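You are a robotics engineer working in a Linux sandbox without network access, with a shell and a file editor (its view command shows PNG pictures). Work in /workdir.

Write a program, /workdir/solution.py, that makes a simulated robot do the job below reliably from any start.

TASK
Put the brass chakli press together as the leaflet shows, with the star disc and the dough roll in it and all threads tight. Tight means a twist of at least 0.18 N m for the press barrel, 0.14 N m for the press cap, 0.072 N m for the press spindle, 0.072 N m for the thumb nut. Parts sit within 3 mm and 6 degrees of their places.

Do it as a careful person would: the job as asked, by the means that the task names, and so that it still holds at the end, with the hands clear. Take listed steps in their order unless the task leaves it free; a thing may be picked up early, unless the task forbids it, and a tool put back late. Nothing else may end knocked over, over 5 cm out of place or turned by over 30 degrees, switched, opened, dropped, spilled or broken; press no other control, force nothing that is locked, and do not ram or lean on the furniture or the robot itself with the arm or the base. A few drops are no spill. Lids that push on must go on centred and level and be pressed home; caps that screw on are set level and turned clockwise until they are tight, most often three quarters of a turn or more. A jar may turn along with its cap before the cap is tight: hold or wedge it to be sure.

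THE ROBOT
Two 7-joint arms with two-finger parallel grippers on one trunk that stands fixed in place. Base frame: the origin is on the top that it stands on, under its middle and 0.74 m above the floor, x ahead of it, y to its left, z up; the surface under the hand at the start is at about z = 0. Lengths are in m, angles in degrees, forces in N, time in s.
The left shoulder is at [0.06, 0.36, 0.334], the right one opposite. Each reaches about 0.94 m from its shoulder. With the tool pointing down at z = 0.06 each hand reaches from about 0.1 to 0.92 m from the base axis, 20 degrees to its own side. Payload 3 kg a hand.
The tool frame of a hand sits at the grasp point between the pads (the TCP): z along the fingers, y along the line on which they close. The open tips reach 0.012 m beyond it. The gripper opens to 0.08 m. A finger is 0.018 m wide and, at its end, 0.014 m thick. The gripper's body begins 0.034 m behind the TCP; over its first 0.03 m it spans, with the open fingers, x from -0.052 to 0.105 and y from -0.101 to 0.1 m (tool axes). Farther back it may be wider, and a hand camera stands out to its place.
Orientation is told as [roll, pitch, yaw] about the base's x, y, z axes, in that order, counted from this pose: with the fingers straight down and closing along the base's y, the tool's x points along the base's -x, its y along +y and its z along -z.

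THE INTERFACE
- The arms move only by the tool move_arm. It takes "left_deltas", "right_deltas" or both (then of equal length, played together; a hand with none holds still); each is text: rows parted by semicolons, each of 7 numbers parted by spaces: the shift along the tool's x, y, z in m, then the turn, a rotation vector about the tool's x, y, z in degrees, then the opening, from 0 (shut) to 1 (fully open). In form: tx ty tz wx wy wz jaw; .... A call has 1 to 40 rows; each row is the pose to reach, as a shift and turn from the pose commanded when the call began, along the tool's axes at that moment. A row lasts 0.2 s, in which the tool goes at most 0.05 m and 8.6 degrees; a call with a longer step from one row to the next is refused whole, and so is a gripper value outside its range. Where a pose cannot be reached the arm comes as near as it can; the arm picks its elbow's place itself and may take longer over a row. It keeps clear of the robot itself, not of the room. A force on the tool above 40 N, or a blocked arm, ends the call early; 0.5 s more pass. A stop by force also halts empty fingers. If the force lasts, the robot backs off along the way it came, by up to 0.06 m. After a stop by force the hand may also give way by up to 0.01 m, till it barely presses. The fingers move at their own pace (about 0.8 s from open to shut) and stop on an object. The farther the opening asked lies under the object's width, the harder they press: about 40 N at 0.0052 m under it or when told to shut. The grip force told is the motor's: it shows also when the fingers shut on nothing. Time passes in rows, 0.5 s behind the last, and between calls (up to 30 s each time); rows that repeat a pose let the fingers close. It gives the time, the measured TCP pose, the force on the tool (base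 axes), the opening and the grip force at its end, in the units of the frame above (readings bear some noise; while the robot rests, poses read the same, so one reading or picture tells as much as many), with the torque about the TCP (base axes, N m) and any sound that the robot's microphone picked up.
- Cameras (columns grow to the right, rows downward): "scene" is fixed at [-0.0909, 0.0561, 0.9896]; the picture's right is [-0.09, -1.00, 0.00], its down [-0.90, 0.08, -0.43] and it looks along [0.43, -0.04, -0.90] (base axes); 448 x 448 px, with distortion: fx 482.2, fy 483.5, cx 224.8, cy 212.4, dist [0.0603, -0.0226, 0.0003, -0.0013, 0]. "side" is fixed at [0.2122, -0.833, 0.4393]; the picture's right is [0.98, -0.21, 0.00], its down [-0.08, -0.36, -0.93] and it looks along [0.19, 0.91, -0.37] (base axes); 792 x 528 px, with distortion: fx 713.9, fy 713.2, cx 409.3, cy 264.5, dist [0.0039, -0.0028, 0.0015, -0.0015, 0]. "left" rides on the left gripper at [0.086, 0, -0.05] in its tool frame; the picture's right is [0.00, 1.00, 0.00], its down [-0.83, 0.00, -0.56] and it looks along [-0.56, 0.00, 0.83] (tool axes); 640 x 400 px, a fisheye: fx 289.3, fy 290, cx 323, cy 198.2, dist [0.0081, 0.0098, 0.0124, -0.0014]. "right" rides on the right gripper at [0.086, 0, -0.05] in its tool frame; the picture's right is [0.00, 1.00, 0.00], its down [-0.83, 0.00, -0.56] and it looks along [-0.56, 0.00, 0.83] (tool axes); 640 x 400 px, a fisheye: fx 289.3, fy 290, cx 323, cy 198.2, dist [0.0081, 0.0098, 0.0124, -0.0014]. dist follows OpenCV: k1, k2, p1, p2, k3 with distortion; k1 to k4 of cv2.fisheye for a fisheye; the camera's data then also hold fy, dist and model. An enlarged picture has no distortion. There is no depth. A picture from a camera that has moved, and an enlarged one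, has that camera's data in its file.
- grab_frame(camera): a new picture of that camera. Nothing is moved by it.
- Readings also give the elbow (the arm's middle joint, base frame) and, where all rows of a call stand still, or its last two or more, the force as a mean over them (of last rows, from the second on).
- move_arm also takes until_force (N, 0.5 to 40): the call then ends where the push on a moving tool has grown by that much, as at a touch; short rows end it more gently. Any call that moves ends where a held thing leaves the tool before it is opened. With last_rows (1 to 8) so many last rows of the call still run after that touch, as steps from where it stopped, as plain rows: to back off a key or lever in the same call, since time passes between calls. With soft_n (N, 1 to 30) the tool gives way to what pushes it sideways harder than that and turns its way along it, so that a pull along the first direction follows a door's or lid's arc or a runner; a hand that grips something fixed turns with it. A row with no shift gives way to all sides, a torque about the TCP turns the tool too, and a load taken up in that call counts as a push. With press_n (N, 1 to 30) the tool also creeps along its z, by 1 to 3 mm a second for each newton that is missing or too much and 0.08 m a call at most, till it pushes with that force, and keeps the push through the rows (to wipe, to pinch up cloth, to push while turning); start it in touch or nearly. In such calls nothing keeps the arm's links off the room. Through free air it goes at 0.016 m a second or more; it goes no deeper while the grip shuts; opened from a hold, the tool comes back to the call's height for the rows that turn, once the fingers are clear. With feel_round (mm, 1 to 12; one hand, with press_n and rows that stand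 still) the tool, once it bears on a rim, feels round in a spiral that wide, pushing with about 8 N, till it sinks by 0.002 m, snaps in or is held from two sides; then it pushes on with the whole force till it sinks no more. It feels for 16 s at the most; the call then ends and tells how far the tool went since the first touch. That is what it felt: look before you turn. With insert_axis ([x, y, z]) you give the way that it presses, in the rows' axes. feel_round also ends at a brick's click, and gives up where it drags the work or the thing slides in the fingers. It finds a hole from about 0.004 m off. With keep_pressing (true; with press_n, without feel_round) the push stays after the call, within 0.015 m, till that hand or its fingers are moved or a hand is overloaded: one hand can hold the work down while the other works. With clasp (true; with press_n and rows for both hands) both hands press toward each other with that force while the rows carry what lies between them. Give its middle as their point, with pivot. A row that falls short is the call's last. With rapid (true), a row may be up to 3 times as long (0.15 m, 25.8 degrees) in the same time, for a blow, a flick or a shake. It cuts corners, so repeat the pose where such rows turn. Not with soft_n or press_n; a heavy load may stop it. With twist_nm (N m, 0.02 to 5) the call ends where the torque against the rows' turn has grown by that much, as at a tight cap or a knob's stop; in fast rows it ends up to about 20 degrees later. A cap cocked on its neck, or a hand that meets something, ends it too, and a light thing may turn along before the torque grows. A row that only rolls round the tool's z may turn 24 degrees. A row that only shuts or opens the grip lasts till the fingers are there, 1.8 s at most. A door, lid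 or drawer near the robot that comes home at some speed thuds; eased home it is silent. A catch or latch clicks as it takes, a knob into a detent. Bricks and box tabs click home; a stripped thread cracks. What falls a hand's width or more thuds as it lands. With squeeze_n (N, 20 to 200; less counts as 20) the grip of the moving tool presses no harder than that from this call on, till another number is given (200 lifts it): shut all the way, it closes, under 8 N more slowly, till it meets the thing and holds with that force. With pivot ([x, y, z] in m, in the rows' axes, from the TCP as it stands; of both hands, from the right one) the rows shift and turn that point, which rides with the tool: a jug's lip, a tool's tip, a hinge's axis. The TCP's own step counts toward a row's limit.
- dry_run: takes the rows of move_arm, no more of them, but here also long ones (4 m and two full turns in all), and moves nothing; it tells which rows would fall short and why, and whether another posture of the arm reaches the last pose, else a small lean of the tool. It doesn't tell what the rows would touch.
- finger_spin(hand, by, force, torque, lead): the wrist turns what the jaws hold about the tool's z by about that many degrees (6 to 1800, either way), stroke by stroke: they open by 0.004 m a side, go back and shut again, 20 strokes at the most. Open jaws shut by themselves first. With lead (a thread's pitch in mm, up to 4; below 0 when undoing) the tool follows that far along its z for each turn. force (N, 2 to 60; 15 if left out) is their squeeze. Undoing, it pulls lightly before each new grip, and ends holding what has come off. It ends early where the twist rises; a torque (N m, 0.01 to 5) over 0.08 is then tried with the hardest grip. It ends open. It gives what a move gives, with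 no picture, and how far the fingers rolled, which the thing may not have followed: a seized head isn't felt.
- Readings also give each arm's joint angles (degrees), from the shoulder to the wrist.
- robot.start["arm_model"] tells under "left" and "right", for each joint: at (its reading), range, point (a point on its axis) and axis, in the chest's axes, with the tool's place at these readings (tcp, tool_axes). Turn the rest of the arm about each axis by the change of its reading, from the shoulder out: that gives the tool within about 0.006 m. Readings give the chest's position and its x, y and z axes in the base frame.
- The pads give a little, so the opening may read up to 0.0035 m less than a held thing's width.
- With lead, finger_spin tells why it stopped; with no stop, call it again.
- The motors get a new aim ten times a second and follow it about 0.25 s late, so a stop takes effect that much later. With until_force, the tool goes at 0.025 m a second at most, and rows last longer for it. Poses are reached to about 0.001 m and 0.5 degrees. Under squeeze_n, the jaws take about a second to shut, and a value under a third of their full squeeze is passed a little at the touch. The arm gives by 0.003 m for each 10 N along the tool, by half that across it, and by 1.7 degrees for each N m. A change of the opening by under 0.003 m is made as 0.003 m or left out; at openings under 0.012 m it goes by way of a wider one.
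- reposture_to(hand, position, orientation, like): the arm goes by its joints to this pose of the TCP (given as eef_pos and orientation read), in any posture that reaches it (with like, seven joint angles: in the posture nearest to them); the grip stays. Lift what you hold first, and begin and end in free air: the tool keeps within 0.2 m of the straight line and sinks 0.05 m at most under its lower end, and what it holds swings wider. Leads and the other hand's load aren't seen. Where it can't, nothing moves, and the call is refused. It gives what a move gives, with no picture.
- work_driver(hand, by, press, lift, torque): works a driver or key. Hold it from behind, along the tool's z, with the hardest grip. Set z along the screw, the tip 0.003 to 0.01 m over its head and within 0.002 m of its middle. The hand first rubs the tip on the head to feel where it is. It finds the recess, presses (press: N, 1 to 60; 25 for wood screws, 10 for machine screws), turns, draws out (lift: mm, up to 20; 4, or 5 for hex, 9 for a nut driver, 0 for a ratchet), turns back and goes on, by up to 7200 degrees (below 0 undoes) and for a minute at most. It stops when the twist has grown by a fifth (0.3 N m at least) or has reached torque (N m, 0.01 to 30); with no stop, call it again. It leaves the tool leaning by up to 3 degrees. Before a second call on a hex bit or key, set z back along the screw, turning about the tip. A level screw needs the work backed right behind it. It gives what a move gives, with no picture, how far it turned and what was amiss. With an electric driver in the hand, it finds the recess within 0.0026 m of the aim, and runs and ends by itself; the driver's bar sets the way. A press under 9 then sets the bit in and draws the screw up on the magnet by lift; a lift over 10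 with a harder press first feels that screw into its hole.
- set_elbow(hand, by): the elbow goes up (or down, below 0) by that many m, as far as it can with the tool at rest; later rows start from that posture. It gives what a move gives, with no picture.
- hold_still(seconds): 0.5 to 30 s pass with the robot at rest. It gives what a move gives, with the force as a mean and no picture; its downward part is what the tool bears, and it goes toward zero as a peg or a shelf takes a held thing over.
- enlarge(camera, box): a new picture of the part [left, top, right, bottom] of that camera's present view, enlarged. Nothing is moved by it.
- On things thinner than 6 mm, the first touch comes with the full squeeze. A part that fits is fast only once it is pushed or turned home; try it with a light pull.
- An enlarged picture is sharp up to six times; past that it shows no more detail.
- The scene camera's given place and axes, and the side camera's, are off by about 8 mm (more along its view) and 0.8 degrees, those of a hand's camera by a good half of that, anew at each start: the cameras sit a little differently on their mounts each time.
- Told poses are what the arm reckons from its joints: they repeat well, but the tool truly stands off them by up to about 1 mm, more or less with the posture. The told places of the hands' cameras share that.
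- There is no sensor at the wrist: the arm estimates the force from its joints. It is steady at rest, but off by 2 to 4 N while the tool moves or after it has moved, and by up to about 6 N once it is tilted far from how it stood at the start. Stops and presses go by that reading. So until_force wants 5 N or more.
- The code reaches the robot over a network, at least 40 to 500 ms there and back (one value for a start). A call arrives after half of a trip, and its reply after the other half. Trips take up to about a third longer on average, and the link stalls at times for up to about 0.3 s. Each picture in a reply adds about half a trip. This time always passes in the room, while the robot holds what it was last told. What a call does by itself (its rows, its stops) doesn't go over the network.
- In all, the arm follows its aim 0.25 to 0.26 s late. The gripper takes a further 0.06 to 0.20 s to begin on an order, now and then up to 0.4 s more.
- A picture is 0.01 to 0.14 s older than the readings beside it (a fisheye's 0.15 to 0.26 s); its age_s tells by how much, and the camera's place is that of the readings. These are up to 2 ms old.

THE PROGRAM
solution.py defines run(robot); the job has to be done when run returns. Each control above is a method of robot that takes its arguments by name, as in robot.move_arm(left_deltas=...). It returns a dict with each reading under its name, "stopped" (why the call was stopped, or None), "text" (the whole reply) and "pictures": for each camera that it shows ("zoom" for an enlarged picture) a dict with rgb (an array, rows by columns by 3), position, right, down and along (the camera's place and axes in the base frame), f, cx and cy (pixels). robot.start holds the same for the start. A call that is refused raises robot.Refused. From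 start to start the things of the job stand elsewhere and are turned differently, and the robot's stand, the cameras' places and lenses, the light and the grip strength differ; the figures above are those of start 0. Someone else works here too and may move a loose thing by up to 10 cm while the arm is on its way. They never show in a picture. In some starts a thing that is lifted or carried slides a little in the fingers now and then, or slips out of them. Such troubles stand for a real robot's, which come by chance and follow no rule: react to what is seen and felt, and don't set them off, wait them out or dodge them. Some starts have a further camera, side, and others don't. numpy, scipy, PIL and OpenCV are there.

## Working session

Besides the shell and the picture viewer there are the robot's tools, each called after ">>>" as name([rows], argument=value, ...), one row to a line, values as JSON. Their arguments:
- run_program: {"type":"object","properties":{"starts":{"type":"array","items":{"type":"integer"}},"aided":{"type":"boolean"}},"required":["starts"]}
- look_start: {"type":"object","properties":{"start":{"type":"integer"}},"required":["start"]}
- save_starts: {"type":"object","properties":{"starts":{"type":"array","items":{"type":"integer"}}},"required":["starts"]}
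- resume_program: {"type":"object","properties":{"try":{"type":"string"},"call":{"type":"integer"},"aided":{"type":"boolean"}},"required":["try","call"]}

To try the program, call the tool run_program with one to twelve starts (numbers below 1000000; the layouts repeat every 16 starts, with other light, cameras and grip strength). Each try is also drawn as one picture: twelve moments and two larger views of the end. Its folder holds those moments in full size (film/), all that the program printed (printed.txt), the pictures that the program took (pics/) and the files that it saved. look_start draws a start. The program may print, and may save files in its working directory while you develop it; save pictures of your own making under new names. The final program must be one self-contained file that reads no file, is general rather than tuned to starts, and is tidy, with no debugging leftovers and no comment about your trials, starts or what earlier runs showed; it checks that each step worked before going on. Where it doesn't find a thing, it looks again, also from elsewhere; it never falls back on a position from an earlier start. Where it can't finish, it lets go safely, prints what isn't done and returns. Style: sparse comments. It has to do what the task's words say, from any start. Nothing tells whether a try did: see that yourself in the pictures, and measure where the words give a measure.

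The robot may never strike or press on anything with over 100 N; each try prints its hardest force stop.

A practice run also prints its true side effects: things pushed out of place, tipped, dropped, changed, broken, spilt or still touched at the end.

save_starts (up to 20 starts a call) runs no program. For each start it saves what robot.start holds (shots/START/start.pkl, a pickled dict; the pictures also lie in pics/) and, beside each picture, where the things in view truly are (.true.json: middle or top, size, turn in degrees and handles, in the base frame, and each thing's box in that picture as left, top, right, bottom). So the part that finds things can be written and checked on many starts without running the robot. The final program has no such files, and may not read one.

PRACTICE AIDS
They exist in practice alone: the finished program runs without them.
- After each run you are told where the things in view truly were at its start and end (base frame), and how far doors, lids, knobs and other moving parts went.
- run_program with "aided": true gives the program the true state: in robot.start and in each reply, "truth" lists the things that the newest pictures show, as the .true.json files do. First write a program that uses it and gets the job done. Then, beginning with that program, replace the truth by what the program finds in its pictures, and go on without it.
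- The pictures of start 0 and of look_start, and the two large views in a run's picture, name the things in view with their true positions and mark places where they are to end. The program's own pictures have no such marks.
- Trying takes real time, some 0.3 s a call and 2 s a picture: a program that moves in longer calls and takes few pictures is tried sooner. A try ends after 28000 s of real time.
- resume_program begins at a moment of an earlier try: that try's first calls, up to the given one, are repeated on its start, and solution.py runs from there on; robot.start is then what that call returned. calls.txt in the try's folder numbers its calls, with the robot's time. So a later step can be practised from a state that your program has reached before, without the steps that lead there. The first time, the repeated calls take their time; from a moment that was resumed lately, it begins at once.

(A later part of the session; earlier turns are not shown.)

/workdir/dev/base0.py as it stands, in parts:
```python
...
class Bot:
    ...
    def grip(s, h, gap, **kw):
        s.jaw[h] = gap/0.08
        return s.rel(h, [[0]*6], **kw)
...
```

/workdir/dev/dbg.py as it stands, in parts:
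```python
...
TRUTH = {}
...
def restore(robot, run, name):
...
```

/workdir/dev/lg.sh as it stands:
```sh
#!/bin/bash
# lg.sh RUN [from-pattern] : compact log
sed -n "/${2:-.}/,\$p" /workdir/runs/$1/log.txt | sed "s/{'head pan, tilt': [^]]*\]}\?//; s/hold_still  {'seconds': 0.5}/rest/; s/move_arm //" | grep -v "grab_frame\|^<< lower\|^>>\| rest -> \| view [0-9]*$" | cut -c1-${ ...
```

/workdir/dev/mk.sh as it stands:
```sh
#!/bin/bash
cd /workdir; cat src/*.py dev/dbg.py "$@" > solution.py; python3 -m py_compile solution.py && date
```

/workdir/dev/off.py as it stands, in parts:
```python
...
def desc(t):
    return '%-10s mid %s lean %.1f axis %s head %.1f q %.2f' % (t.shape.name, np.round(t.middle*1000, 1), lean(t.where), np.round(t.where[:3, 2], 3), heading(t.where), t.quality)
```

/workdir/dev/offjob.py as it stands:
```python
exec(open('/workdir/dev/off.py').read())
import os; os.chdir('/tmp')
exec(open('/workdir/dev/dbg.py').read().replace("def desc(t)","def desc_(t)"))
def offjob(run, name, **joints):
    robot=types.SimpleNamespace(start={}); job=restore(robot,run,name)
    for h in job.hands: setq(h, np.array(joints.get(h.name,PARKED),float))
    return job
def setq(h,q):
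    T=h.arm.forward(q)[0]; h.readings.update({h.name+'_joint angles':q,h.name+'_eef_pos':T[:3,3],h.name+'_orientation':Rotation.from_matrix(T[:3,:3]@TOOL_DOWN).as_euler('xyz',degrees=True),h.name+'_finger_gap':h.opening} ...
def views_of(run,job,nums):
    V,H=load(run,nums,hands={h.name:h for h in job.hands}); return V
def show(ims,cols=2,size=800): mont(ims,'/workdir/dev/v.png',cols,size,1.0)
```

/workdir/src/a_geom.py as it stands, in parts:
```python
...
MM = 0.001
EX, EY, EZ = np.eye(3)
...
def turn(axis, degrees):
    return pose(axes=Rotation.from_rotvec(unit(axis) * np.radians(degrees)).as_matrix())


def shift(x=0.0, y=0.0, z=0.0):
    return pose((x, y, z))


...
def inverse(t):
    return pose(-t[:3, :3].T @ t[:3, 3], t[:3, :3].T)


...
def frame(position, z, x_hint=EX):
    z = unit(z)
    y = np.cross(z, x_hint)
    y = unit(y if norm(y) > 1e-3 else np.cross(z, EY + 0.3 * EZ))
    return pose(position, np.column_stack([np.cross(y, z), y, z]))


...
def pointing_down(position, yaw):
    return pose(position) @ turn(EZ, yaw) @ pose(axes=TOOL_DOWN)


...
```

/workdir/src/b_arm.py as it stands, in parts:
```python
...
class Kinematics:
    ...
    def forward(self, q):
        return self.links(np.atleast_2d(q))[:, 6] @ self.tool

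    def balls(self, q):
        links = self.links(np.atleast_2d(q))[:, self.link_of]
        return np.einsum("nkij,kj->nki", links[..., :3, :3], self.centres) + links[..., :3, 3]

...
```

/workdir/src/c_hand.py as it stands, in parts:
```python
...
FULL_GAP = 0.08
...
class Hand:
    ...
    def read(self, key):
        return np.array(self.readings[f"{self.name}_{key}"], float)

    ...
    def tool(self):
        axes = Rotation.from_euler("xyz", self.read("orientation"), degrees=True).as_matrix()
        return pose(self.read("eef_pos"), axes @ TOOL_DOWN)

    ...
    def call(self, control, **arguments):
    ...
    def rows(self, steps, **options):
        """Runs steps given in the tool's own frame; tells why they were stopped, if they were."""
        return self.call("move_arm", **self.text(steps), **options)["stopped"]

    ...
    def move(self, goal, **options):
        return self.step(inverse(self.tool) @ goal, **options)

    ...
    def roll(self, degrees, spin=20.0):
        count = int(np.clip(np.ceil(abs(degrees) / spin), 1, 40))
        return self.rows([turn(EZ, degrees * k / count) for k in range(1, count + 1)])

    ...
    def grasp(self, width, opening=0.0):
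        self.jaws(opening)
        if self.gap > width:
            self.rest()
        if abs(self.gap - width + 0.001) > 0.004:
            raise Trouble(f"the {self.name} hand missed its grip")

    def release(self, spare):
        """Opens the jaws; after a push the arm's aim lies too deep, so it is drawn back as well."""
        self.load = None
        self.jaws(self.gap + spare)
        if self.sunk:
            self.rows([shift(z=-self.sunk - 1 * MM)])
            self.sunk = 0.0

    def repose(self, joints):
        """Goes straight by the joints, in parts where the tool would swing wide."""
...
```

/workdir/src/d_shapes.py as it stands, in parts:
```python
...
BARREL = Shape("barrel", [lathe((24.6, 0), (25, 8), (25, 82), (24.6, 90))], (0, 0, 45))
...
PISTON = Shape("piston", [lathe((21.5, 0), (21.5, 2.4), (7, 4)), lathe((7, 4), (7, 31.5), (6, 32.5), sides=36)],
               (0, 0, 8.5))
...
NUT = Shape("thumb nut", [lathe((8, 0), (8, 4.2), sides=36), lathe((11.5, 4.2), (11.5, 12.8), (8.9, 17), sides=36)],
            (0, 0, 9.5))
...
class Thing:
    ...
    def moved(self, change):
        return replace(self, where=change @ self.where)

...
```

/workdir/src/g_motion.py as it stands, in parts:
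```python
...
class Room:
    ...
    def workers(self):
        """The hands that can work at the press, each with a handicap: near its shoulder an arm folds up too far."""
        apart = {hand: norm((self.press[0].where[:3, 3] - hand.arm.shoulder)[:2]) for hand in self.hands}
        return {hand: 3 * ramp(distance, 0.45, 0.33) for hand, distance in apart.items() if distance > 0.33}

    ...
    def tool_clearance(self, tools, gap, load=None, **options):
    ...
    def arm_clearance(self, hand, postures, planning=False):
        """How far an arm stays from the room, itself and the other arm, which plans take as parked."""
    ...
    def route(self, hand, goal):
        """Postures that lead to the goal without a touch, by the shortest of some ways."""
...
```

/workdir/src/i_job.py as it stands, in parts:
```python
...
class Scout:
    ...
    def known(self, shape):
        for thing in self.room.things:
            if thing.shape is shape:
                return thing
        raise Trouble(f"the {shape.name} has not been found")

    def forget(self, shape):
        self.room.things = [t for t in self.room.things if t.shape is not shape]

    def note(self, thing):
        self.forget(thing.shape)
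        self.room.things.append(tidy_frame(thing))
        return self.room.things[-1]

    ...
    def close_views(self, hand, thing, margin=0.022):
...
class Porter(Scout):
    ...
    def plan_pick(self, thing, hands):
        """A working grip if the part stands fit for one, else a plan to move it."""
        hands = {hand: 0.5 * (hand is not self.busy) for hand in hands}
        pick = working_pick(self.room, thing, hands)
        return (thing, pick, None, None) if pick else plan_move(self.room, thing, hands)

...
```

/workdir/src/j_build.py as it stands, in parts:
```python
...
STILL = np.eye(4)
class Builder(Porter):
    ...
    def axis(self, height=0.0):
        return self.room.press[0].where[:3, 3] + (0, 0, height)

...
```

```bash
cd /workdir; cat > dev/t40.py <<'E'
exec(open('/workdir/dev/offjob.py').read())
def why(room,hand,a,b):
    count = int(np.abs(b - a).max() / 2.5) + 2
    P=np.linspace(a,b,count); T=hand.arm.forward(P)
    print('  z',np.round(T[::max(1,count//12),2,3],3)); print('  tool',np.round(room.tool_clearance(T,hand.opening,hand.load)[::max(1,count//12)],3)); print('  arm',np.round(room.arm_clearance(hand,P)[::max(1,count//12)],3))
for run,name,shape,hn in (('032_start11','crank',NUT,0),('032_start1','dough',PISTON,0)):
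    job=offjob(run,name); room=job.room; hand=job.hands[hn]; hand.opening=FULL_GAP
    print([desc(t) for t in room.things if t.shape is shape], job.axis(), {h.name:v for h,v in room.workers().items()})
    def vf(hand,postures,points,margin):
        for q in postures:
            print('goal',np.round(q),np.round(hand.arm.forward(q)[0,:3,3],3),'tool',room.tool_clearance(hand.arm.forward(q),hand.opening),'arm',room.arm_clearance(hand,q[None]))
            try: print('route',len(room.route(hand,q)))
            except Trouble as e: print(e); why(room,hand,hand.joints,q)
            setq(hand,q)
    job.views_from=vf
    job.close_views(hand,job.known(shape))
E
python3 dev/t40.py
```

```text
['thumb nut  mid [ 157.7 -167.    18. ] lean 105.4 axis [-0.626  0.733 -0.266] head 130.5 q 0.87'] [ 0.2333 -0.0209  0.    ] {'left': np.float64(0.7839092948442039), 'right': np.float64(1.7329976203203536)}
goal [ 26.  34.  52. 127. -44.  39. 109.] [ 0.158 -0.167  0.1  ] tool [0.0171] arm [0.0405]
no clear way for the left arm
  z [0.672 0.643 0.606 0.563 0.514 0.46  0.403 0.344 0.286 0.23  0.18  0.138 0.109]
  tool [ 0.154  0.206  0.174  0.147  0.13   0.122  0.125  0.14   0.104  0.033  0.012 -0.017  0.02 ]
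  arm [0.144 0.169 0.148 0.136 0.129 0.126 0.123 0.119 0.113 0.104 0.074 0.049 0.052]
goal [ 15.  46.  65. 125. -60.  49.  18.] [ 0.158 -0.167  0.1  ] tool [0.0377] arm [0.054]
route 1
['piston     mid [290.3 432.   16.8] lean 0.7 axis [ 0.001 -0.011  1.   ] head 0.0 q 0.94'] [0.2932 0.1348 0.    ] {'right': np.float64(0.0)}
goal [ -5. -11.  -6. 148.  -1.  71.  58.] [0.379 0.421 0.211] tool [0.0386] arm [0.058]
route 1
goal [-38. -18. -21. 159.  19.  70. -11.] [0.257 0.543 0.196] tool [0.0328] arm [0.059]
no clear way for the left arm
  z [0.211 0.209 0.208 0.206 0.205 0.204 0.202 0.201 0.2   0.199 0.199 0.198 0.197 0.196 0.196]
  tool [ 0.039  0.018 -0.001 -0.02  -0.031 -0.02  -0.034 -0.048 -0.039 -0.025 -0.013 -0.011  0.005  0.019  0.033]
  arm [ 0.058  0.032  0.007 -0.018 -0.041 -0.063 -0.078 -0.06  -0.04  -0.02   0.001  0.014  0.029  0.044  0.059]
```

```bash
cd /workdir; sed -n '124,129p' runs/032_start9/calls.txt | cut -c1-400; grep -h "REFUSED" runs/*/log.txt | sed 's/#[0-9]*//' | sort | uniq -c | sort -rn | head; grep -c reposture runs/032*/log.txt
```

```text
124 170.3 s move_arm
125 171.7 s move_arm
126 173.5 s move_arm
127 177.0 s reposture_to
128 178.8 s reposture_to
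129 179.9 s hold_still
      9     reposture_to REFUSED reposture_to was refused: it found no way there; nothing moved
      1     reposture_to REFUSED the spindle slipped out of the hand
      1     reposture_to REFUSED the dough roll slipped out of the hand
      1     move_arm REFUSED the dough roll slipped out of the hand
      1     move_arm REFUSED the crank slipped out of the hand
runs/032_start1/log.txt:155
runs/032_start11/log.txt:168
runs/032_start2/log.txt:131
runs/032_start9/log.txt:84
```

```bash
cd /workdir; cat > dev/t41.py <<'E'
exec(open('/workdir/dev/offjob.py').read())
job=offjob('032_start9','star'); room=job.room; hand=job.hands[1]; job.busy=hand
t=job.note(Thing(BARREL,frame(np.array([364.5,-127.5,33])*MM,(0.797,0.603,0))))
thing,pick,place,post=job.plan_pick(t,job.hands)
print(pick.grip.slant,pick.grip.around,np.round(place,3),np.round(post))
job.forget(BARREL); setq(hand,np.array([36, 26, 6, 118, -13, 73, 17.])); hand.opening=0; hand.load=thing.moved(inverse(thing.where@pick.grip.where))
way=room.route(hand,post[0]); print(np.round(way))
P=np.linspace(hand.joints,way[0],21); T=hand.arm.forward(P); print(np.round(T[:,:3,3],3).T); print(room.arm_clearance(hand,P)); print(room.tool_clearance(T,0.05,hand.load))
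print(np.round(hand.arm.balls(P[-1])[0],3)); print(hand.arm.low,hand.arm.high)
t0=time.process_time(); Q=np.linspace(hand.joints,way[0],1000); room.tool_clearance(hand.arm.forward(Q),0.05,hand.load); t1=time.process_time(); room.arm_clearance(hand,Q); print(t1-t0,time.process_time()-t1)
E
python3 dev/t41.py
```

```text
-55 165 [[ 0.259 -0.966  0.     0.35 ]
 [ 0.966  0.259  0.    -0.12 ]
 [ 0.     0.     1.     0.008]
 [ 0.     0.     0.     1.   ]] [[  33.   24.   14.  122.  -15.   90. -184.]
 [  33.   31.   13.  121.  -17.   85. -182.]
 [  34.   32.   13.  112.  -16.   92. -183.]]
[[  33.   24.   14.  122.  -15.   90. -184.]]
[[ 0.42   0.416  0.412  0.408  0.405  0.401  0.397  0.393  0.39   0.386  0.383  0.379  0.376  0.373  0.369  0.366  0.363  0.359  0.356  0.353  0.35 ]
 [-0.08  -0.082 -0.084 -0.086 -0.088 -0.09  -0.092 -0.094 -0.096 -0.098 -0.1   -0.102 -0.104 -0.106 -0.108 -0.11  -0.112 -0.114 -0.116 -0.118 -0.12 ]
 [ 0.103  0.104  0.105  0.106  0.107  0.108  0.11   0.111  0.112  0.113  0.115  0.116  0.118  0.119  0.121  0.123  0.125  0.126  0.128  0.13   0.132]]
[0.0815 0.0836 0.0857 0.0878 0.0899 0.092  0.0941 0.0963 0.0985 0.1007 0.1029 0.1051 0.1073 0.1096 0.1118 0.1141 0.1164 0.1186 0.1209 0.1232 0.1255]
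[0.0527 0.0456 0.0379 0.0322 0.0287 0.0275 0.029  0.0324 0.0355 0.0414 0.0497 0.0514 0.0505 0.0454 0.0424 0.0423 0.0419 0.0418 0.0432 0.0461 0.0505]
[[ 0.1   -0.423  0.334]
 [ 0.02  -0.297  0.334]
 [ 0.103 -0.332  0.449]
 [ 0.136 -0.312  0.536]
 [ 0.169 -0.291  0.622]
 [ 0.255 -0.27   0.585]
 [ 0.185 -0.2    0.595]
 [ 0.272 -0.188  0.633]
 [ 0.3   -0.152  0.568]
 [ 0.328 -0.115  0.503]
 [ 0.356 -0.078  0.437]
 [ 0.296 -0.041  0.433]
 [ 0.38  -0.046  0.38 ]
 [ 0.321 -0.008  0.376]
 [ 0.404 -0.014  0.323]
 [ 0.345  0.024  0.319]
 [ 0.409 -0.017  0.215]
 [ 0.428  0.015  0.241]
 [ 0.448  0.05   0.27 ]
 [ 0.419  0.007  0.287]]
[-164.  -99. -164.    6. -164.  -33. -209.] [164.  99. 164. 174. 164. 179. 119.]
0.19025507000000008 0.07449191999999982
```

```bash
cd /workdir; cat > dev/x60.py <<'E'
def run(robot):
    job = restore(robot, '032_start9', 'star'); hand = job.hands[1]; hand.opening = 0.0
    goal = np.array([33., 24, 14, 122, -15, 90, -184]); start = hand.joints
    for share in (1, 0.9, 0.75, 0.5):
        try:
            hand.repose(start + share * (goal - start)); print(share, 'ok', hand.joints); break
        except Trouble as e: print(share, e)
    try: hand.repose(goal); print('rest ok', hand.joints)
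    except Trouble as e: print(e)
E
dev/mk.sh dev/x60.py
```

```text
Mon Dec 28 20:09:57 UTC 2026
```

>>> resume_program(try="runs/032_start9", call=125, aided=true)

```text
start 9: the program ran to its end; ended at 179 s after 3 calls; force stops 0; side effects: press barrel is still touched; picture: runs/033_start9/film.png
truly, at the start (base frame, m): press ring middle [0.285, 0.03, 0.007], turned -90.0 degrees; star disc middle [0.365, 0.245, 0.023], turned -90.0 degrees; dough roll middle [0.212, 0.251, 0.033], turned 168.0 degrees; press piston middle [0.284, 0.273, 0.025], turned -36.0 degrees; press crank middle [0.306, -0.337, 0.01], turned -173.0 degrees; press barrel middle [0.4, -0.101, 0.033], turned -60.0 degrees; press cap middle [0.232, -0.165, 0.022], turned -161.0 degrees; press spindle middle [0.36, -0.25, 0.059], turned 90.0 degrees; thumb nut middle [0.436, -0.169, 0.011], turned 97.0 degrees; chakli press leaflet middle [0.569, 0.067, 0.133], turned -91.0 degrees; sieve disc middle [0.365, 0.175, 0.023], turned -90.0 degrees; white crank board middle [0.305, -0.185, 0.022], turned -90.0 degrees; ribbon disc middle [0.365, 0.315, 0.023], turned -90.0 degrees; white disc board middle [0.305, 0.245, 0.011], turned -90.0 degrees; checked cloth middle [0.521, 0.495, 0.018], its own corners [[0.556, 0.396, 0.001], [0.459, 0.438, 0.001], [0.415, 0.445, 0.002], [0.58, 0.636, 0.004]], 29% lying open
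truly, at the end (base frame, m): press ring middle [0.286, 0.037, 0.007], turned -89.0 degrees; star disc middle [0.286, 0.036, 0.004], turned 147.0 degrees; dough roll middle [0.212, 0.251, 0.033], turned 168.0 degrees; press piston middle [0.284, 0.273, 0.025], turned -36.0 degrees; press crank middle [0.306, -0.337, 0.01], turned -173.0 degrees; press barrel middle [0.344, -0.115, 0.102], turned 76.0 degrees; press cap middle [0.232, -0.165, 0.022], turned -161.0 degrees; press spindle middle [0.36, -0.25, 0.059], turned 90.0 degrees; thumb nut middle [0.436, -0.169, 0.011], turned 97.0 degrees; white crank board middle [0.305, -0.185, 0.022], turned -90.0 degrees; chakli press leaflet middle [0.569, 0.067, 0.133], turned -91.0 degrees; sieve disc middle [0.365, 0.175, 0.023], turned -90.0 degrees; white disc board middle [0.305, 0.245, 0.011], turned -90.0 degrees; ribbon disc middle [0.365, 0.315, 0.023], turned -90.0 degrees
1 reposture_to was refused: it found no way there; nothing moved
0.9 ok [  33.9   24.3   12.5  121.4  -14.5   88.4 -164. ]
rest ok [  31.2   24.2   15.9  121.9  -15.4   90.2 -183.2]
```

```bash
cd /workdir; dev/lg.sh 032_start2 "CHECKPOINT barrel" 330 | sed '/CHECKPOINT dough/q' | grep -v "survey\|^<< back_off\|^<< put_on\|^<< fetch\|likely_hand" | sed 's/F\[[^]]*\] Tz[^ ]* //; s/q\[[^]]*\]//' | grep -v "^   #[0-9]* reposture_to   -> . t[0-9.]* p\[[0-9.-]*, [0-9.-]*, 0.[3-6]" | grep -v "rows to" | cut -c1-190 | head -80
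```

```text
CHECKPOINT barrel call 239 t 405.7
TRUTH ring [284, 29] t0 z[0, 14] | star disc [284, 29] t0 z[3, 5] | dough roll [301, 283] t0 z[8, 58] | piston [305, 367] t0 z[8, 41] | crank [176, -249] t11 z[0, 53] | barrel [284, 29] t0 z
<< plan_pick 0.2s dough roll foot [300.8 282.8   8. ] lean 0.1 axis [-0.002 -0.     1.   ] head -0.0 q 0.99 | pick right cost 0.5 around 120 slant 0 open 56
   #241 reposture_to   -> r t410.0 p[0.3006, 0.2831, 0.1276] o[0.2, 0.1, 119.9] gap0.0800 g0   
   #244 reposture_to   -> r t414.7 p[0.3007, 0.283, 0.1275] o[-0.2, 0.1, 20.0] gap0.0800 g0   
      fit(inspect) dough roll foot [300.6 282.8   7.5] lean 0.0 axis [-0. -0.  1.] head 0.3 q 1.00
<< inspect 0.3s dough roll foot [300.6 282.8   7.5] lean 0.0 axis [-0. -0.  1.] head -0.0 q 1.00
<< plan_pick 0.2s dough roll foot [300.6 282.8   7.5] lean 0.0 axis [-0. -0.  1.] head -0.0 q 1.00 | pick right cost 0.5 around 120 slant 0 open 56
   #248 reposture_to   -> r t420.8 p[0.301, 0.2829, 0.1052] o[0.0, 0.2, 120.3] gap0.0560 g0   
      fit(pick_up) dough roll foot [300.4 282.8   8. ] lean 0.3 axis [ 0.003 -0.005  1.   ] head 0.0 q 1.00
      fit(pick_up) dough roll foot [300.5 282.8   7.6] lean 0.0 axis [-0. -0.  1.] head 0.4 q 1.00
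<< pick_up 0.1s 
   #257 reposture_to REFUSED the dough roll slipped out of the hand
<< aim TROUBLE the dough roll slipped out of the hand
TRUTH ring [284, 29] t0 z[0, 14] | star disc [284, 29] t0 z[3, 5] | dough roll [300, 282] t0 z[74, 125] | piston [305, 367] t0 z[8, 41] | crank [176, -249] t11 z[0, 53] | barrel [284, 29] t0
<< locate_press 0.3s press      foot [284.4  29.2  -0.7] lean 0.0 axis [ 0. -0.  1.] head -5.9 q 0.76
<< search_press 0.7s 
<< take_stock 8.0s piston     foot [305.2 366.8   9.5] lean 1.1 axis [ 0.   -0.02  1.  ] head 0.0 q 1.00
      spare disc foot [365.5 182.7  22.9] lean 0.8 axis [ 0.014 -0.005  1.   ] head 0.0 q 1.00
      dough roll foot [314.5 275.7  26.6] lean 86.7 axis [0.978 0.199 0.058] head -168.5 q 0.89
      spare disc foot [367.9 324.9  23.3] lean 1.7 axis [0.008 0.029 1.   ] head -0.0 q 0.92
      cap        foot [276.4 -75.6   7.4] lean 0.7 axis [-0.011  0.004  1.   ] head 0.0 q 0.82
      thumb nut  foot [ 402.1 -229.8    7.7] lean 5.0 axis [0.087 0.008 0.996] head -0.0 q 0.85
      crank      foot [ 163.4 -224.3    2.4] lean 8.9 axis [-0.153  0.014  0.988] head -56.1 q 0.65
      spindle    foot [ 359.8 -250.2    7.5] lean 0.3 axis [0.002 0.004 1.   ] head -0.0 q 0.58
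<< recover 9.1s 
<< plan_pick 0.5s dough roll foot [363.  285.6  29.5] lean 93.3 axis [-0.978 -0.199 -0.058] head -168.5 q 0.89 | pick right cost 4.4 around 0 slant 75 open 56
   #283 reposture_to   -> r t484.1 p[0.3388, 0.28, 0.119] o[0.0, 0.2, 79.8] gap0.0800 g0   
   #286 reposture_to   -> r t488.8 p[0.339, 0.2801, 0.1192] o[0.0, -0.2, -20.0] gap0.0800 g0   
<< inspect 0.2s dough roll foot [314.5 275.5  25.6] lean 85.9 axis [0.977 0.2   0.072] head -168.5 q 0.99
<< plan_pick 0.5s dough roll foot [363.  285.4  29.2] lean 94.1 axis [-0.977 -0.2   -0.072] head -168.5 q 0.99 | pick right cost 4.6 around 0 slant 75 open 56
   #290 reposture_to   -> r t494.8 p[0.317, 0.2759, 0.0742] o[-0.2, -19.2, 11.8] gap0.0560 g0   
      fit(pick_up) dough roll foot [363.4 285.7  29.3] lean 93.4 axis [-0.978 -0.2   -0.059] head -168.0 q 0.98
      fit(pick_up) dough roll foot [363.1 285.5  29.3] lean 93.7 axis [-0.978 -0.2   -0.064] head -163.6 q 0.99
   #298 REFUSED the dough roll slipped out of the hand
<< pick_up TROUBLE the dough roll slipped out of the hand
TRUTH ring [284, 29] t0 z[0, 14] | star disc [284, 29] t0 z[3, 5] | dough roll [338, 281] t86 z[17, 64] | piston [305, 367] t0 z[8, 41] | crank [176, -249] t11 z[0, 53] | barrel [284, 29] t0
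<< locate_press 0.4s press      foot [284.2  29.2  -0.5] lean 0.0 axis [ 0. -0.  1.] head -8.7 q 0.71
<< search_press 0.7s 
<< take_stock 8.8s spare disc foot [365.4 182.6  22.7] lean 0.6 axis [ 0.011 -0.     1.   ] head 0.0 q 1.00
      piston     foot [305.  366.7   9.2] lean 1.1 axis [ 0.006 -0.019  1.   ] head 0.0 q 0.99
      spare disc foot [367.9 325.4  23.2] lean 2.2 axis [0.01  0.036 0.999] head -0.0 q 0.95
      dough roll foot [362.  284.5  29.3] lean 93.5 axis [-0.983 -0.175 -0.061] head -169.9 q 0.91
      cap        foot [276.2 -75.8   7.7] lean 0.2 axis [-0.003  0.003  1.   ] head 0.0 q 0.81
      crank      foot [ 163.1 -224.5    2. ] lean 10.1 axis [-0.175  0.02   0.984] head -55.4 q 0.73
      thumb nut  foot [ 401.3 -230.5    7.9] lean 11.0 axis [0.175 0.077 0.981] head -0.8 q 0.85
      spindle    foot [ 359.8 -250.2    7.9] lean 0.2 axis [0.002 0.004 1.   ] head -0.0 q 0.59
<< recover 10.0s 
<< plan_pick 0.9s dough roll foot [362.  284.5  29.3] lean 93.5 axis [-0.983 -0.175 -0.061] head -169.9 q 0.91 | pick right cost 5.0 around 0 slant 70 open 48
   #324 reposture_to   -> r t557.4 p[0.337, 0.28, 0.1188] o[0.0, -0.1, -119.8] gap0.0800 g0   
   #327 reposture_to   -> r t562.1 p[0.3374, 0.28, 0.1186] o[0.1, 0.0, 140.1] gap0.0800 g0   
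<< inspect 0.3s dough roll foot [362.1 284.1  28.8] lean 92.5 axis [-0.983 -0.178 -0.044] head -169.8 q 0.99
<< plan_pick 1.0s dough roll foot [362.1 284.1  28.8] lean 92.5 axis [-0.983 -0.178 -0.044] head -169.8 q 0.99 | pick right cost 5.2 around 0 slant 70 open 48
   #331 reposture_to   -> r t570.9 p[0.3128, 0.2753, 0.0735] o[0.1, -22.6, 10.4] gap0.0480 g0   
      fit(pick_up) dough roll foot [362.3 284.4  29.3] lean 93.1 axis [-0.983 -0.176 -0.053] head -169.4 q 0.98
      fit(pick_up) dough roll foot [362.2 284.2  29.2] lean 92.9 axis [-0.983 -0.176 -0.051] head -169.2 q 0.98
<< pick_up 0.1s 
   #340 reposture_to   -> r t583.5 p[0.3001, 0.2294, 0.2993] o[0.1, -0.1, 7.5] gap0.0383 g1   
   #341 reposture_to   -> r t585.5 p[0.2295, 0.1798, 0.0903] o[0.0, 65.0, 0.1] gap0.0383 g1   
      fit(measure_load) dough roll foot [-28.4  -0.7  18.8] lean 109.8 axis [ 0.941  0.013 -0.338] head 179.8 q 0.63
<< measure_load 0.0s dough roll foot [-28.4  -0.7  18.8] lean 109.8 axis [ 0.941  0.013 -0.338] head 179.8 q 0.63
<< set_down 0.1s 
<< plan_pick 0.2s dough roll foot [230.  179.6   8. ] lean 0.0 axis [-0.  0.  1.] head 0.0 q 0.63 | pick right cost 0.6 around 120 slant 0 open 56
   #351 reposture_to   -> r t600.8 p[0.2299, 0.1798, 0.1271] o[0.1, 0.0, 120.2] gap0.0800 g0   
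   #354 reposture_to   -> r t605.5 p[0.2299, 0.1798, 0.1274] o[-0.2, 0.0, 20.0] gap0.0800 g0   
      fit(inspect) dough roll foot [230.5 179.6   7.7] lean 0.0 axis [-0. -0.  1.] head -1.0 q 1.00
<< inspect 0.3s dough roll foot [230.5 179.6   7.7] lean 0.0 axis [-0. -0.  1.] head -0.0 q 1.00
<< plan_pick 0.2s dough roll foot [230.5 179.6   7.7] lean 0.0 axis [-0. -0.  1.] head -0.0 q 1.00 | pick right cost 0.5 around 90 slant 0 open 56
   #358 reposture_to   -> r t611.2 p[0.2305, 0.1793, 0.1058] o[0.1, 0.0, 90.2] gap0.0560 g0   
      fit(pick_up) dough roll foot [230.3 179.7   7.6] lean 0.3 axis [ 0.    -0.005  1.   ] head 0.1 q 1.00
      fit(pick_up) dough roll foot [230.4 179.6   7.6] lean 0.0 axis [-0. -0.  1.] head 0.1 q 1.00
<< pick_up 0.1s 
   #367 reposture_to   -> r t624.6 p[0.2843, 0.0288, 0.2204] o[-0.3, -0.2, 140.0] gap0.0372 g1   
   #370 reposture_to   -> r t628.6 p[0.3, 0.0289, 0.2997] o[-0.1, 0.0, 76.8] gap0.0372 g0   
   #371 reposture_to   -> r t631.0 p[0.2843, 0.0296, 0.2203] o[0.3, -0.2, 20.1] gap0.0372 g1   
      fit(measure_load) dough roll foot [-1.   0.4 49. ] lean 179.2 axis [ 0.012 -0.009 -1.   ] head -90.0 q 0.91
<< measure_load 0.1s dough roll foot [-1.   0.4 49. ] lean 179.2 axis [ 0.012 -0.009 -1.   ] head -90.0 q 0.91
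<< locate_press 0.0s press      foot [284.3  28.8  -0.3] lean 0.0 axis [-0. -0.  1.] head -11.1 q 0.66
<< aim 0.4s 
   #374 reposture_to   -> r t633.8 p[0.2843, 0.0296, 0.2199] o[0.4, -0.2, 25.9] gap0.0372 g1   
```

```bash
cd /workdir; for r in 032_start2 032_start1 032_start11; do echo $r; sed -n '/CHECKPOINT barrel/,/CHECKPOINT dough/p' runs/$r/log.txt | grep -A3 "1 rows to 0 0 0 0 0 0 0.[45][0-9] " | grep " 0.4[0-9] \| 0.5[0-9] \|REFUSED\|reposture" | sed 's/o\[[^]]*\] //; s/q\[[^]]*\]//' | cut -c1-170 | head -20; done; grep -n "slipped" runs/032_start2/printed.txt; grep -l "dough" runs/0[012]*/printed.txt | head -20
```

```text
032_start2
   #254 move_arm 1 rows to 0 0 0 0 0 0 0.46  -> r t429.1 p[0.3004, 0.2828, 0.0556] F[-1.4, -2.1, 2.1] Tz-0.09 gap0.0373 g1   
   #255 move_arm 2 rows to 0 0.0001 -0.012 0 0 0 0.46  -> r t430.2 p[0.3004, 0.2824, 0.0676] F[-1.5, -0.6, 1.3] Tz0.09 gap0.0373 g1   
   #256 move_arm 4 rows to 0.0002 0.0003 -0.058 0 0 0 0.46  -> r t431.7 p[0.2999, 0.2828, 0.1255] F[-1.2, -0.7, -0.3] Tz-0.05 gap0.0372 g1   
   #296 move_arm 1 rows to 0 0 0 0 0 0 0.47  -> r t502.8 p[0.3331, 0.2794, 0.027] F[-1.2, -0.1, 1.4] Tz-0.07 gap0.0383 g1   
   #297 move_arm 2 rows to -0.0039 0.0002 -0.0114 0 0 0 0.47  -> r t503.9 p[0.3325, 0.2797, 0.0395] F[-0.1, 0.2, 0.0] Tz0.08 gap0.0383 g1   
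   #298 move_arm REFUSED the dough roll slipped out of the hand
   #337 move_arm 1 rows to 0 0 0 0 0 0 0.47  -> r t579.0 p[0.3318, 0.2788, 0.028] F[-0.5, -0.3, 1.0] Tz0.00 gap0.0383 g1   
   #338 move_arm 3 rows to -0.0047 0 -0.011 0 0 0 0.47  -> r t580.3 p[0.3316, 0.2787, 0.0395] F[0.0, 0.6, 0.8] Tz-0.06 gap0.0384 g2   
   #339 move_arm 4 rows to -0.0228 0.0001 -0.0534 0 0 0 0.47  -> r t581.8 p[0.3313, 0.2791, 0.0981] F[0.0, -0.8, -0.6] Tz0.10 gap0.0385 g2   
   #364 move_arm 1 rows to 0 0 0 0 0 0 0.46  -> r t619.2 p[0.2299, 0.1799, 0.0558] F[-1.6, -0.1, 2.1] Tz-0.10 gap0.0372 g1   
   #365 move_arm 2 rows to -0 -0.0001 -0.012 0 0 0 0.46  -> r t620.3 p[0.2303, 0.1796, 0.068] F[-1.3, -0.1, 0.2] Tz0.08 gap0.0372 g1   
   #366 move_arm 4 rows to -0.0001 -0.0004 -0.058 0 0 0 0.46  -> r t621.9 p[0.23, 0.1804, 0.1265] F[-0.7, -0.8, 0.0] Tz0.02 gap0.0372 g1   
   #384 move_arm 1 rows to 0 0 0 0 0 0 0.56  -> r t649.1 p[0.2825, 0.0279, 0.1075] F[-1.3, -0.9, 2.9] Tz0.02 gap0.0452 g0   
032_start1
   #243 move_arm 1 rows to 0 0 0 0 0 0 0.46  -> r t352.0 p[0.2485, 0.3568, 0.0553] F[-0.4, 1.0, 0.4] Tz0.01 gap0.0357 g2  STOP in row 1 (right hand): the held thing left 
   #244 move_arm 2 rows to 0 -0 -0.012 0 0 0 0.46  -> r t353.0 p[0.2484, 0.3569, 0.0674] F[0.4, 1.4, -1.6] Tz0.16 gap0.0357 g2   
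   #245 move_arm 4 rows to 0.0001 -0.0003 -0.058 0 0 0 0.46  -> r t354.4 p[0.2483, 0.3563, 0.1248] F[-1.2, 1.0, -0.9] Tz0.16 gap0.0357 g2   
   #262 move_arm 1 rows to 0 0 0 0 0 0 0.55  -> r t377.6 p[0.2922, 0.136, 0.1086] F[-2.4, 0.9, -0.3] Tz0.08 gap0.0437 g0   
032_start11
   #250 move_arm 1 rows to 0 0 0 0 0 0 0.59  -> l t437.5 p[0.2385, 0.3722, 0.0219] F[0.3, -0.2, 2.0] Tz-0.25 gap0.0473 g2   
   #251 move_arm 3 rows to 0.0085 -0.0008 -0.0084 0 0 0 0.59  -> l t438.9 p[0.2382, 0.3723, 0.0336] F[-0.4, -0.4, 1.2] Tz-0.07 gap0.0473 g1   
   #252 move_arm 4 rows to 0.0413 -0.004 -0.0405 0 0 0 0.59  -> l t440.5 p[0.2385, 0.3728, 0.0922] F[0.4, 0.4, 1.1] Tz-0.05 gap0.0473 g1   
   #277 move_arm 1 rows to 0 0 0 0 0 0 0.47  -> r t485.0 p[0.2133, 0.147, 0.0283] F[0.5, 2.0, 0.8] Tz-0.25 gap0.0384 g2   
   #278 move_arm 3 rows to -0.0048 -0.0001 -0.011 0 0 0 0.47  -> r t486.4 p[0.2131, 0.1468, 0.0396] F[-1.2, 1.3, -3.0] Tz0.01 gap0.0381 g1   
   #279 move_arm 4 rows to -0.0234 -0.0004 -0.0531 0 0 0 0.47  -> r t488.0 p[0.2129, 0.1465, 0.0982] F[-1.4, 0.4, 0.2] Tz0.01 gap0.0381 g1   
   #302 move_arm 1 rows to 0 0 0 0 0 0 0.46  -> r t528.3 p[0.1913, 0.1206, 0.0562] F[-1.3, 1.0, 0.6] Tz-0.06 gap0.0374 g1   
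   #303 move_arm 2 rows to 0.0001 -0 -0.012 0 0 0 0.46  -> r t529.5 p[0.191, 0.1207, 0.0674] F[0.9, 2.4, -0.3] Tz0.11 gap0.0374 g1   
   #304 move_arm 4 rows to 0.0004 -0.0002 -0.058 0 0 0 0.46  -> r t531.1 p[0.1917, 0.1205, 0.1256] F[-0.1, 1.0, 0.2] Tz0.06 gap0.0374 g2   
   #322 move_arm 1 rows to 0 0 0 0 0 0 0.57  -> r t559.4 p[0.2287, -0.0151, 0.1085] F[-1.9, 0.8, -1.0] Tz-0.29 gap0.0452 g0   
1:Setback: the dough roll slipped out of the hand.
2:Setback: the dough roll slipped out of the hand.
runs/002_start4/printed.txt
runs/003_start4/printed.txt
runs/014_start12/printed.txt
runs/018_start12/printed.txt
```

```bash
cd /workdir; cat > dev/x61.py <<'E'
def yaws(h):
    h.call('grab_frame', camera='scene')
    return ' '.join('%s %s' % (n.split()[-1], TRUTH[n].get('turn', TRUTH[n].get('yaw'))) for n in TRUTH if any(k in n for k in ('ring', 'barrel', 'cap', 'spindle', 'thumb')))
def st(h): return 'p%s F%s Tz%.2f yaw %.0f' % (np.round(h.tool[:3,3]*1000,1), h.read('contact_force'), h.roll_torque, h.yaw)
def run(robot):
    job = restore(robot, '032_start1', 'cap'); h = job.hands[1]; h.opening = 0.0
    print(yaws(h), st(h)); print({k: v for k, v in TRUTH['press spindle'].items()})
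    place = h.tool[:3, 3].copy()
    for push, sign, still in ((8, 1, 2), (12, 1, 2), (16, 1, 4), (12, -1, 2)):
        for k in range(2):
            s = h.rows([STILL] * still + [turn(EZ, sign * a) for a in range(10, 61, 10)], press_n=push, soft_n=2); h.sunk = push * 0.4 * MM
            print(push, sign, st(h), s and s[:80])
        h.release(0.012); print('   ', st(h), yaws(h))
        place[:2] = h.tool[:2, 3]
        h.roll((-115 if push != 16 else 100) - h.winding); h.move(pointing_down(place, h.yaw), pace=0.01); h.grasp(0.018)
E
dev/mk.sh dev/x61.py
```

```text
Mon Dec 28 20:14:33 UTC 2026
```

>>> resume_program(try="runs/032_start1", call=666, aided=true)

```text
start 1: the program ran to its end; ended at 1097 s after 33 calls; force stops 6, the hardest at 40 N; side effects: press spindle is still touched; picture: runs/034_start1/film.png
truly, at the start (base frame, m): press ring middle [0.285, 0.13, 0.007], turned -90.0 degrees; star disc middle [0.365, 0.345, 0.023], turned -90.0 degrees; dough roll middle [0.249, 0.357, 0.033], turned -167.0 degrees; press piston middle [0.29, 0.432, 0.025], turned 76.0 degrees; press crank middle [0.227, -0.101, 0.03], turned 18.0 degrees; press barrel middle [0.338, -0.219, 0.03], turned -123.0 degrees; press cap middle [0.238, 0.006, 0.022], turned -133.0 degrees; press spindle middle [0.36, -0.15, 0.059], turned 90.0 degrees; thumb nut middle [0.282, -0.212, 0.009], turned 71.0 degrees; chakli press leaflet middle [0.552, 0.065, 0.133], turned -88.0 degrees; sieve disc middle [0.365, 0.275, 0.023], turned -90.0 degrees; ribbon disc middle [0.365, 0.415, 0.023], turned -90.0 degrees; white crank board middle [0.305, -0.085, 0.022], turned -90.0 degrees; white disc board middle [0.305, 0.345, 0.011], turned -90.0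 degrees; checked cloth middle [0.521, 0.595, 0.018], its own corners [[0.556, 0.496, 0.001], [0.459, 0.538, 0.001], [0.415, 0.545, 0.002], [0.58, 0.735, 0.004]], 29% lying open
truly, at the end (base frame, m): press ring middle [0.288, 0.128, 0.007], turned -99.0 degrees; star disc middle [0.289, 0.128, 0.004], turned 141.0 degrees; dough roll middle [0.288, 0.13, 0.03], turned -47.0 degrees; press piston middle [0.288, 0.129, 0.071], turned -105.0 degrees; press crank middle [0.227, -0.101, 0.03], turned 18.0 degrees; press barrel middle [0.288, 0.128, 0.05], turned 62.0 degrees; press cap middle [0.288, 0.129, 0.1], turned -119.0 degrees; press spindle middle [0.288, 0.129, 0.139], turned -97.0 degrees; thumb nut middle [0.282, -0.212, 0.009], turned 71.0 degrees; sieve disc middle [0.365, 0.275, 0.023], turned -90.0 degrees; white disc board middle [0.305, 0.345, 0.011], turned -90.0 degrees; white crank board middle [0.305, -0.085, 0.022], turned -90.0 degrees; chakli press leaflet middle [0.552, 0.065, 0.133], turned -88.0 degrees; ribbon disc middle [0.365, 0.415, 0.023], turned -90.0 degrees
ring 128.0 barrel -73.0 cap 107.0 spindle 69.0 nut 71.0 p[292.  133.7 166.5] F[-3.7 -0.6  0. ] Tz0.06 yaw -123
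{'name': 'press spindle', 'centre': [0.292, 0.134, 0.139], 'size': [0.018, 0.018, 0.102], 'yaw': 69.0, 'tilt': 0, 'foot_top_z': [0.088, 0.19]}
8 1 p[292.4 133.9 163.2] F[-2.8 -0.1  2.5] Tz-0.03 yaw -166 stopped in row 8 (right hand): the force on the tool passed its limit at 40 N (t
8 1 p[291.9 133.4 163.1] F[-2.6  0.8 -1.2] Tz0.04 yaw -166 stopped in row 2 (right hand): the force on the tool passed its limit at 40 N (t
    p[292.  133.5 166.2] F[-2.7  0.5 -1. ] Tz0.05 yaw -166 ring 90.0 barrel -111.0 cap 68.0 spindle 31.0 nut 71.0
12 1 p[292.2 132.1 161.8] F[-2.5 -0.8 -1.9] Tz-0.11 yaw -165 stopped in row 7 (right hand): the force on the tool passed its limit at 40 N (t
12 1 p[291.9 133.6 161.5] F[-1.2 -0.2 12.1] Tz-0.07 yaw 135 None
    p[291.7 132.7 162.8] F[-0.3  0.4 -2. ] Tz-0.02 yaw 135 ring 0.0 barrel 159.0 cap -21.0 spindle -59.0 nut 71.0
16 1 p[291.4 133.2 161.7] F[-1.3 -1.9 14.6] Tz-0.15 yaw 170 None
16 1 p[290.6 131.2 162.8] F[-2.6 -1.7  0.3] Tz-0.02 yaw 110 stopped in row 10 (right hand): the force on the tool passed its limit at 40 N (
    p[290.2 131.6 169.8] F[-1.3  1.6 -1.5] Tz0.04 yaw 110 ring -115.0 barrel 43.0 cap -137.0 spindle -175.0 nut 71.0
12 -1 p[291.  132.1 163.2] F[ 0.6 -1.3 -2. ] Tz0.10 yaw 38 stopped in row 6 (right hand): the force on the tool passed its limit at 40 N (t
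12 -1 p[288.3 131.7 162.5] F[-2.5 -3.5 13.5] Tz-0.01 yaw 97 None
    p[288.9 130.5 162. ] F[ 0.2  1.  -1.2] Tz0.13 yaw 97 ring -99.0 barrel 62.0 cap -119.0 spindle -97.0 nut 71.0
```

```bash
cd /workdir; sed -n '/CHECKPOINT cap/,/CHECKPOINT spindle/p' runs/032_start11/log.txt | grep "press_n" | sed 's/o\[[^]]*\] //; s/q\[[^]]*\]//; s/move_arm//; s/, .soft_n.: 2//' | cut -c1-170 | tail -22; echo; sed -n '/CHECKPOINT piston/,/CHECKPOINT cap/p' runs/032_start1/log.txt | grep "press_n" | sed 's/o\[[^]]*\] //; s/q\[[^]]*\]//; s/move_arm//; s/, .soft_n.: 2//' | cut -c1-170 | tail -12; echo;  sed -n '/CHECKPOINT star/,/CHECKPOINT barrel/p' runs/032_start2/log.txt | grep "press_n" | sed 's/o\[[^]]*\] //; s/q\[[^]]*\]//; s/move_arm//; s/, .soft_n.: 2//' | cut -c1-170 | tail -12
```

```text
   #533  32 rows to -0.0007 -0.0007 -0 1.05 -0.42 -119.99 0 {'press_n': 8} -> l t934.2 p[0.2315, -0.0191, 0.1831] F[-0.5, 3.7, 7.5] Tz-0.05 gap0.0170 g33   
   #539  14 rows to 0 0 0 -0 -0 -120 0 {'press_n': 8} -> l t946.3 p[0.232, -0.0191, 0.1805] F[0.9, 0.5, 5.4] Tz-0.06 gap0.0170 g33   
   #545  14 rows to 0 0 0 -0 -0 -120 0 {'press_n': 8} -> l t958.2 p[0.2311, -0.0196, 0.1773] F[-0.9, 2.5, 5.4] Tz-0.06 gap0.0173 g33   
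   #551  14 rows to 0 0 0 -0 -0 -120 0 {'press_n': 8} -> l t970.2 p[0.2311, -0.0195, 0.1741] F[1.7, 0.3, 5.5] Tz-0.01 gap0.0170 g33   
   #557  14 rows to 0 0 0 -0 -0 -120 0 {'press_n': 8} -> l t982.7 p[0.2312, -0.0196, 0.1701] F[-1.5, 1.0, 6.5] Tz0.15 gap0.0170 g32   
   #563  14 rows to 0 0 0 -0 -0 -120 0 {'press_n': 8} -> l t995.0 p[0.2313, -0.0199, 0.1671] F[1.3, 0.7, 4.9] Tz0.02 gap0.0170 g34   
   #569  4 rows to 0 0 0 0 0 30 0 {'press_n': 22} -> l t1004.0 p[0.232, -0.0205, 0.1652] F[-0.1, 5.1, 18.2] Tz0.07 gap0.0170 g33   
   #570  4 rows to 0 0 0 0 0 30 0 {'press_n': 22} -> l t1005.6 p[0.2323, -0.0211, 0.164] F[0.5, 1.0, 22.1] Tz-0.36 gap0.0170 g33   
   #571  4 rows to 0 0 0 0 0 30 0 {'press_n': 22} -> l t1007.2 p[0.2319, -0.0214, 0.164] F[-0.5, 1.2, 21.7] Tz-0.21 gap0.0170 g33   
   #572  4 rows to 0 0 0 0 0 30 0 {'press_n': 22} -> l t1008.8 p[0.2325, -0.0209, 0.1639] F[-0.4, 2.8, 21.2] Tz-0.32 gap0.0170 g33   
   #573  4 rows to 0 0 0 0 0 30 0 {'press_n': 22} -> l t1010.4 p[0.2322, -0.0211, 0.1639] F[-0.2, -0.9, 22.3] Tz-0.25 gap0.0170 g32   
   #574  4 rows to 0 0 0 0 0 30 0 {'press_n': 22} -> l t1012.0 p[0.2328, -0.0211, 0.1639] F[1.7, 2.3, 21.2] Tz-0.40 gap0.0170 g32   

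   #499  32 rows to -0.0004 -0.0005 0 -0 -0 -120 0 {'press_n': 12} -> r t781.4 p[0.2932, 0.135, 0.1154] F[-4.4, -3.3, 12.3] Tz-0.02 gap0.0208 g43   
   #505  14 rows to 0 0 0 -0 -0 -120 0 {'press_n': 12} -> r t792.6 p[0.2941, 0.1345, 0.1119] F[1.1, 0.3, 11.5] Tz0.13 gap0.0217 g43   
   #511  14 rows to 0 0 0 -0 -0 -120 0 {'press_n': 12} -> r t803.3 p[0.2942, 0.1337, 0.1107] F[-0.5, -1.3, 13.5] Tz-0.12 gap0.0208 g43   
   #517  4 rows to 0 0 0 0 0 30 0 {'press_n': 28} -> r t811.4 p[0.2957, 0.1347, 0.1101] F[-1.4, -0.3, 22.4] Tz-0.12 gap0.0211 g43   
   #518  4 rows to 0 0 0 0 0 30 0 {'press_n': 28} -> r t812.8 p[0.2958, 0.1345, 0.1101] F[-0.4, 1.0, 26.8] Tz-0.37 gap0.0208 g43   
   #519  4 rows to 0 0 0 0 0 30 0 {'press_n': 28} -> r t814.2 p[0.2963, 0.1347, 0.11] F[-0.4, 0.5, 27.0] Tz-0.35 gap0.0208 g43   
   #520  4 rows to 0 0 0 0 0 30 0 {'press_n': 28} -> r t815.6 p[0.296, 0.1348, 0.11] F[-1.6, 0.2, 29.1] Tz-0.21 gap0.0208 g43   
   #521  4 rows to 0 0 0 0 0 30 0 {'press_n': 28} -> r t817.0 p[0.2963, 0.1345, 0.11] F[-0.6, -0.5, 25.3] Tz-0.18 gap0.0208 g43   
   #522  4 rows to 0 0 0 0 0 30 0 {'press_n': 28} -> r t818.4 p[0.296, 0.1355, 0.1101] F[-1.3, 0.6, 29.2] Tz-0.31 gap0.0208 g43   

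   #204  3 rows to 0 0 0 0 0 0 0 {'press_n': 8, 'feel_round': 3} -> r t339.1 p[0.2863, 0.0292, 0.0871] F[-0.2, 1.5, 5.3] Tz0.07 gap0.0499 g42   {'the right tool went sinc
   #205  32 rows to 0.0006 -0.0032 -0 -1.68 0 -119.99 0 {'press_n': 20} -> r t346.3 p[0.2869, 0.0293, 0.0856] F[-3.6, -2.9, 17.3] Tz-0.13 gap0.0499 g42   
   #211  14 rows to 0 0 0 -0 -0 -120 0 {'press_n': 20} -> r t358.8 p[0.2867, 0.0298, 0.0845] F[0.5, -2.2, 19.9] Tz-0.03 gap0.0494 g42   
   #217  14 rows to 0 0 0 -0 -0 -120 0 {'press_n': 20} -> r t371.5 p[0.2856, 0.0287, 0.0833] F[-0.4, 0.4, 21.1] Tz-0.10 gap0.0497 g42   
   #223  4 rows to 0 0 0 0 0 30 0 {'press_n': 28} -> r t381.7 p[0.2858, 0.0287, 0.0812] F[0.8, 0.7, 18.6] Tz-0.09 gap0.0500 g42   
   #224  4 rows to 0 0 0 0 0 30 0 {'press_n': 28} -> r t383.3 p[0.2863, 0.0297, 0.0809] F[0.3, -0.5, 27.8] Tz-0.35 gap0.0499 g42   
   #225  4 rows to 0 0 0 0 0 30 0 {'press_n': 28} -> r t384.9 p[0.2862, 0.0293, 0.0799] F[-0.6, -1.7, 26.1] Tz-0.30 gap0.0499 g42   
   #226  4 rows to 0 0 0 0 0 30 0 {'press_n': 28} -> r t386.4 p[0.286, 0.0295, 0.0769] F[0.6, 2.4, 21.9] Tz-0.02 gap0.0490 g38   
   #227  4 rows to 0 0 0 0 0 30 0 {'press_n': 28} -> r t388.0 p[0.2863, 0.0299, 0.0766] F[-1.8, 1.9, 26.3] Tz-0.19 gap0.0491 g38   
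   #228  4 rows to 0 0 0 0 0 30 0 {'press_n': 28} -> r t389.5 p[0.2851, 0.0296, 0.0765] F[-1.7, -2.0, 26.9] Tz-0.26 gap0.0490 g38   
```

```bash
cd /workdir; cat > dev/x62.py <<'E'
def st(h): return 'z %.1f Fz %.1f Tz %.2f yaw %.0f gap %.1f' % (h.tool[2,3]*1000, h.read('contact_force')[2], h.roll_torque, h.yaw, h.gap*1000)
def run(robot):
    job = restore(robot, '032_start1', 'cap'); h = job.hands[1]; h.opening = 0.0
    place = h.tool[:3, 3].copy(); print(st(h))
    for k in range(11):
        s = h.rows([shift(z=1 * MM), shift(z=1 * MM)]); print(k + 1, st(h), s and s[:70])
        if s: break
    h.sunk = 0.008; h.release(0.012); h.move(pointing_down(place, h.yaw), pace=0.01); h.grasp(0.018); print('again', st(h))
    for k in range(3):
        s = h.rows([shift(z=1 * MM), shift(z=1 * MM)]); print(k + 1, st(h), s and s[:70])
    for k in range(6):
        s = h.rows([turn(EZ, 10), turn(EZ, 20)]); print('turn', st(h), s and s[:70])
    h.sunk = 0.003; h.release(0.012); h.move(pointing_down(place, h.yaw), pace=0.01); h.grasp(0.018); print('again', st(h))
    for k in range(3):
        s = h.rows([STILL] * 3, press_n=8); print('press', st(h), s and s[:70])
    for k in range(3):
        s = h.rows([turn(EZ, 10), turn(EZ, 20)], press_n=8); print('press turn', st(h), s and s[:70])
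E
dev/mk.sh dev/x62.py
```

```text
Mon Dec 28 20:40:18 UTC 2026
```

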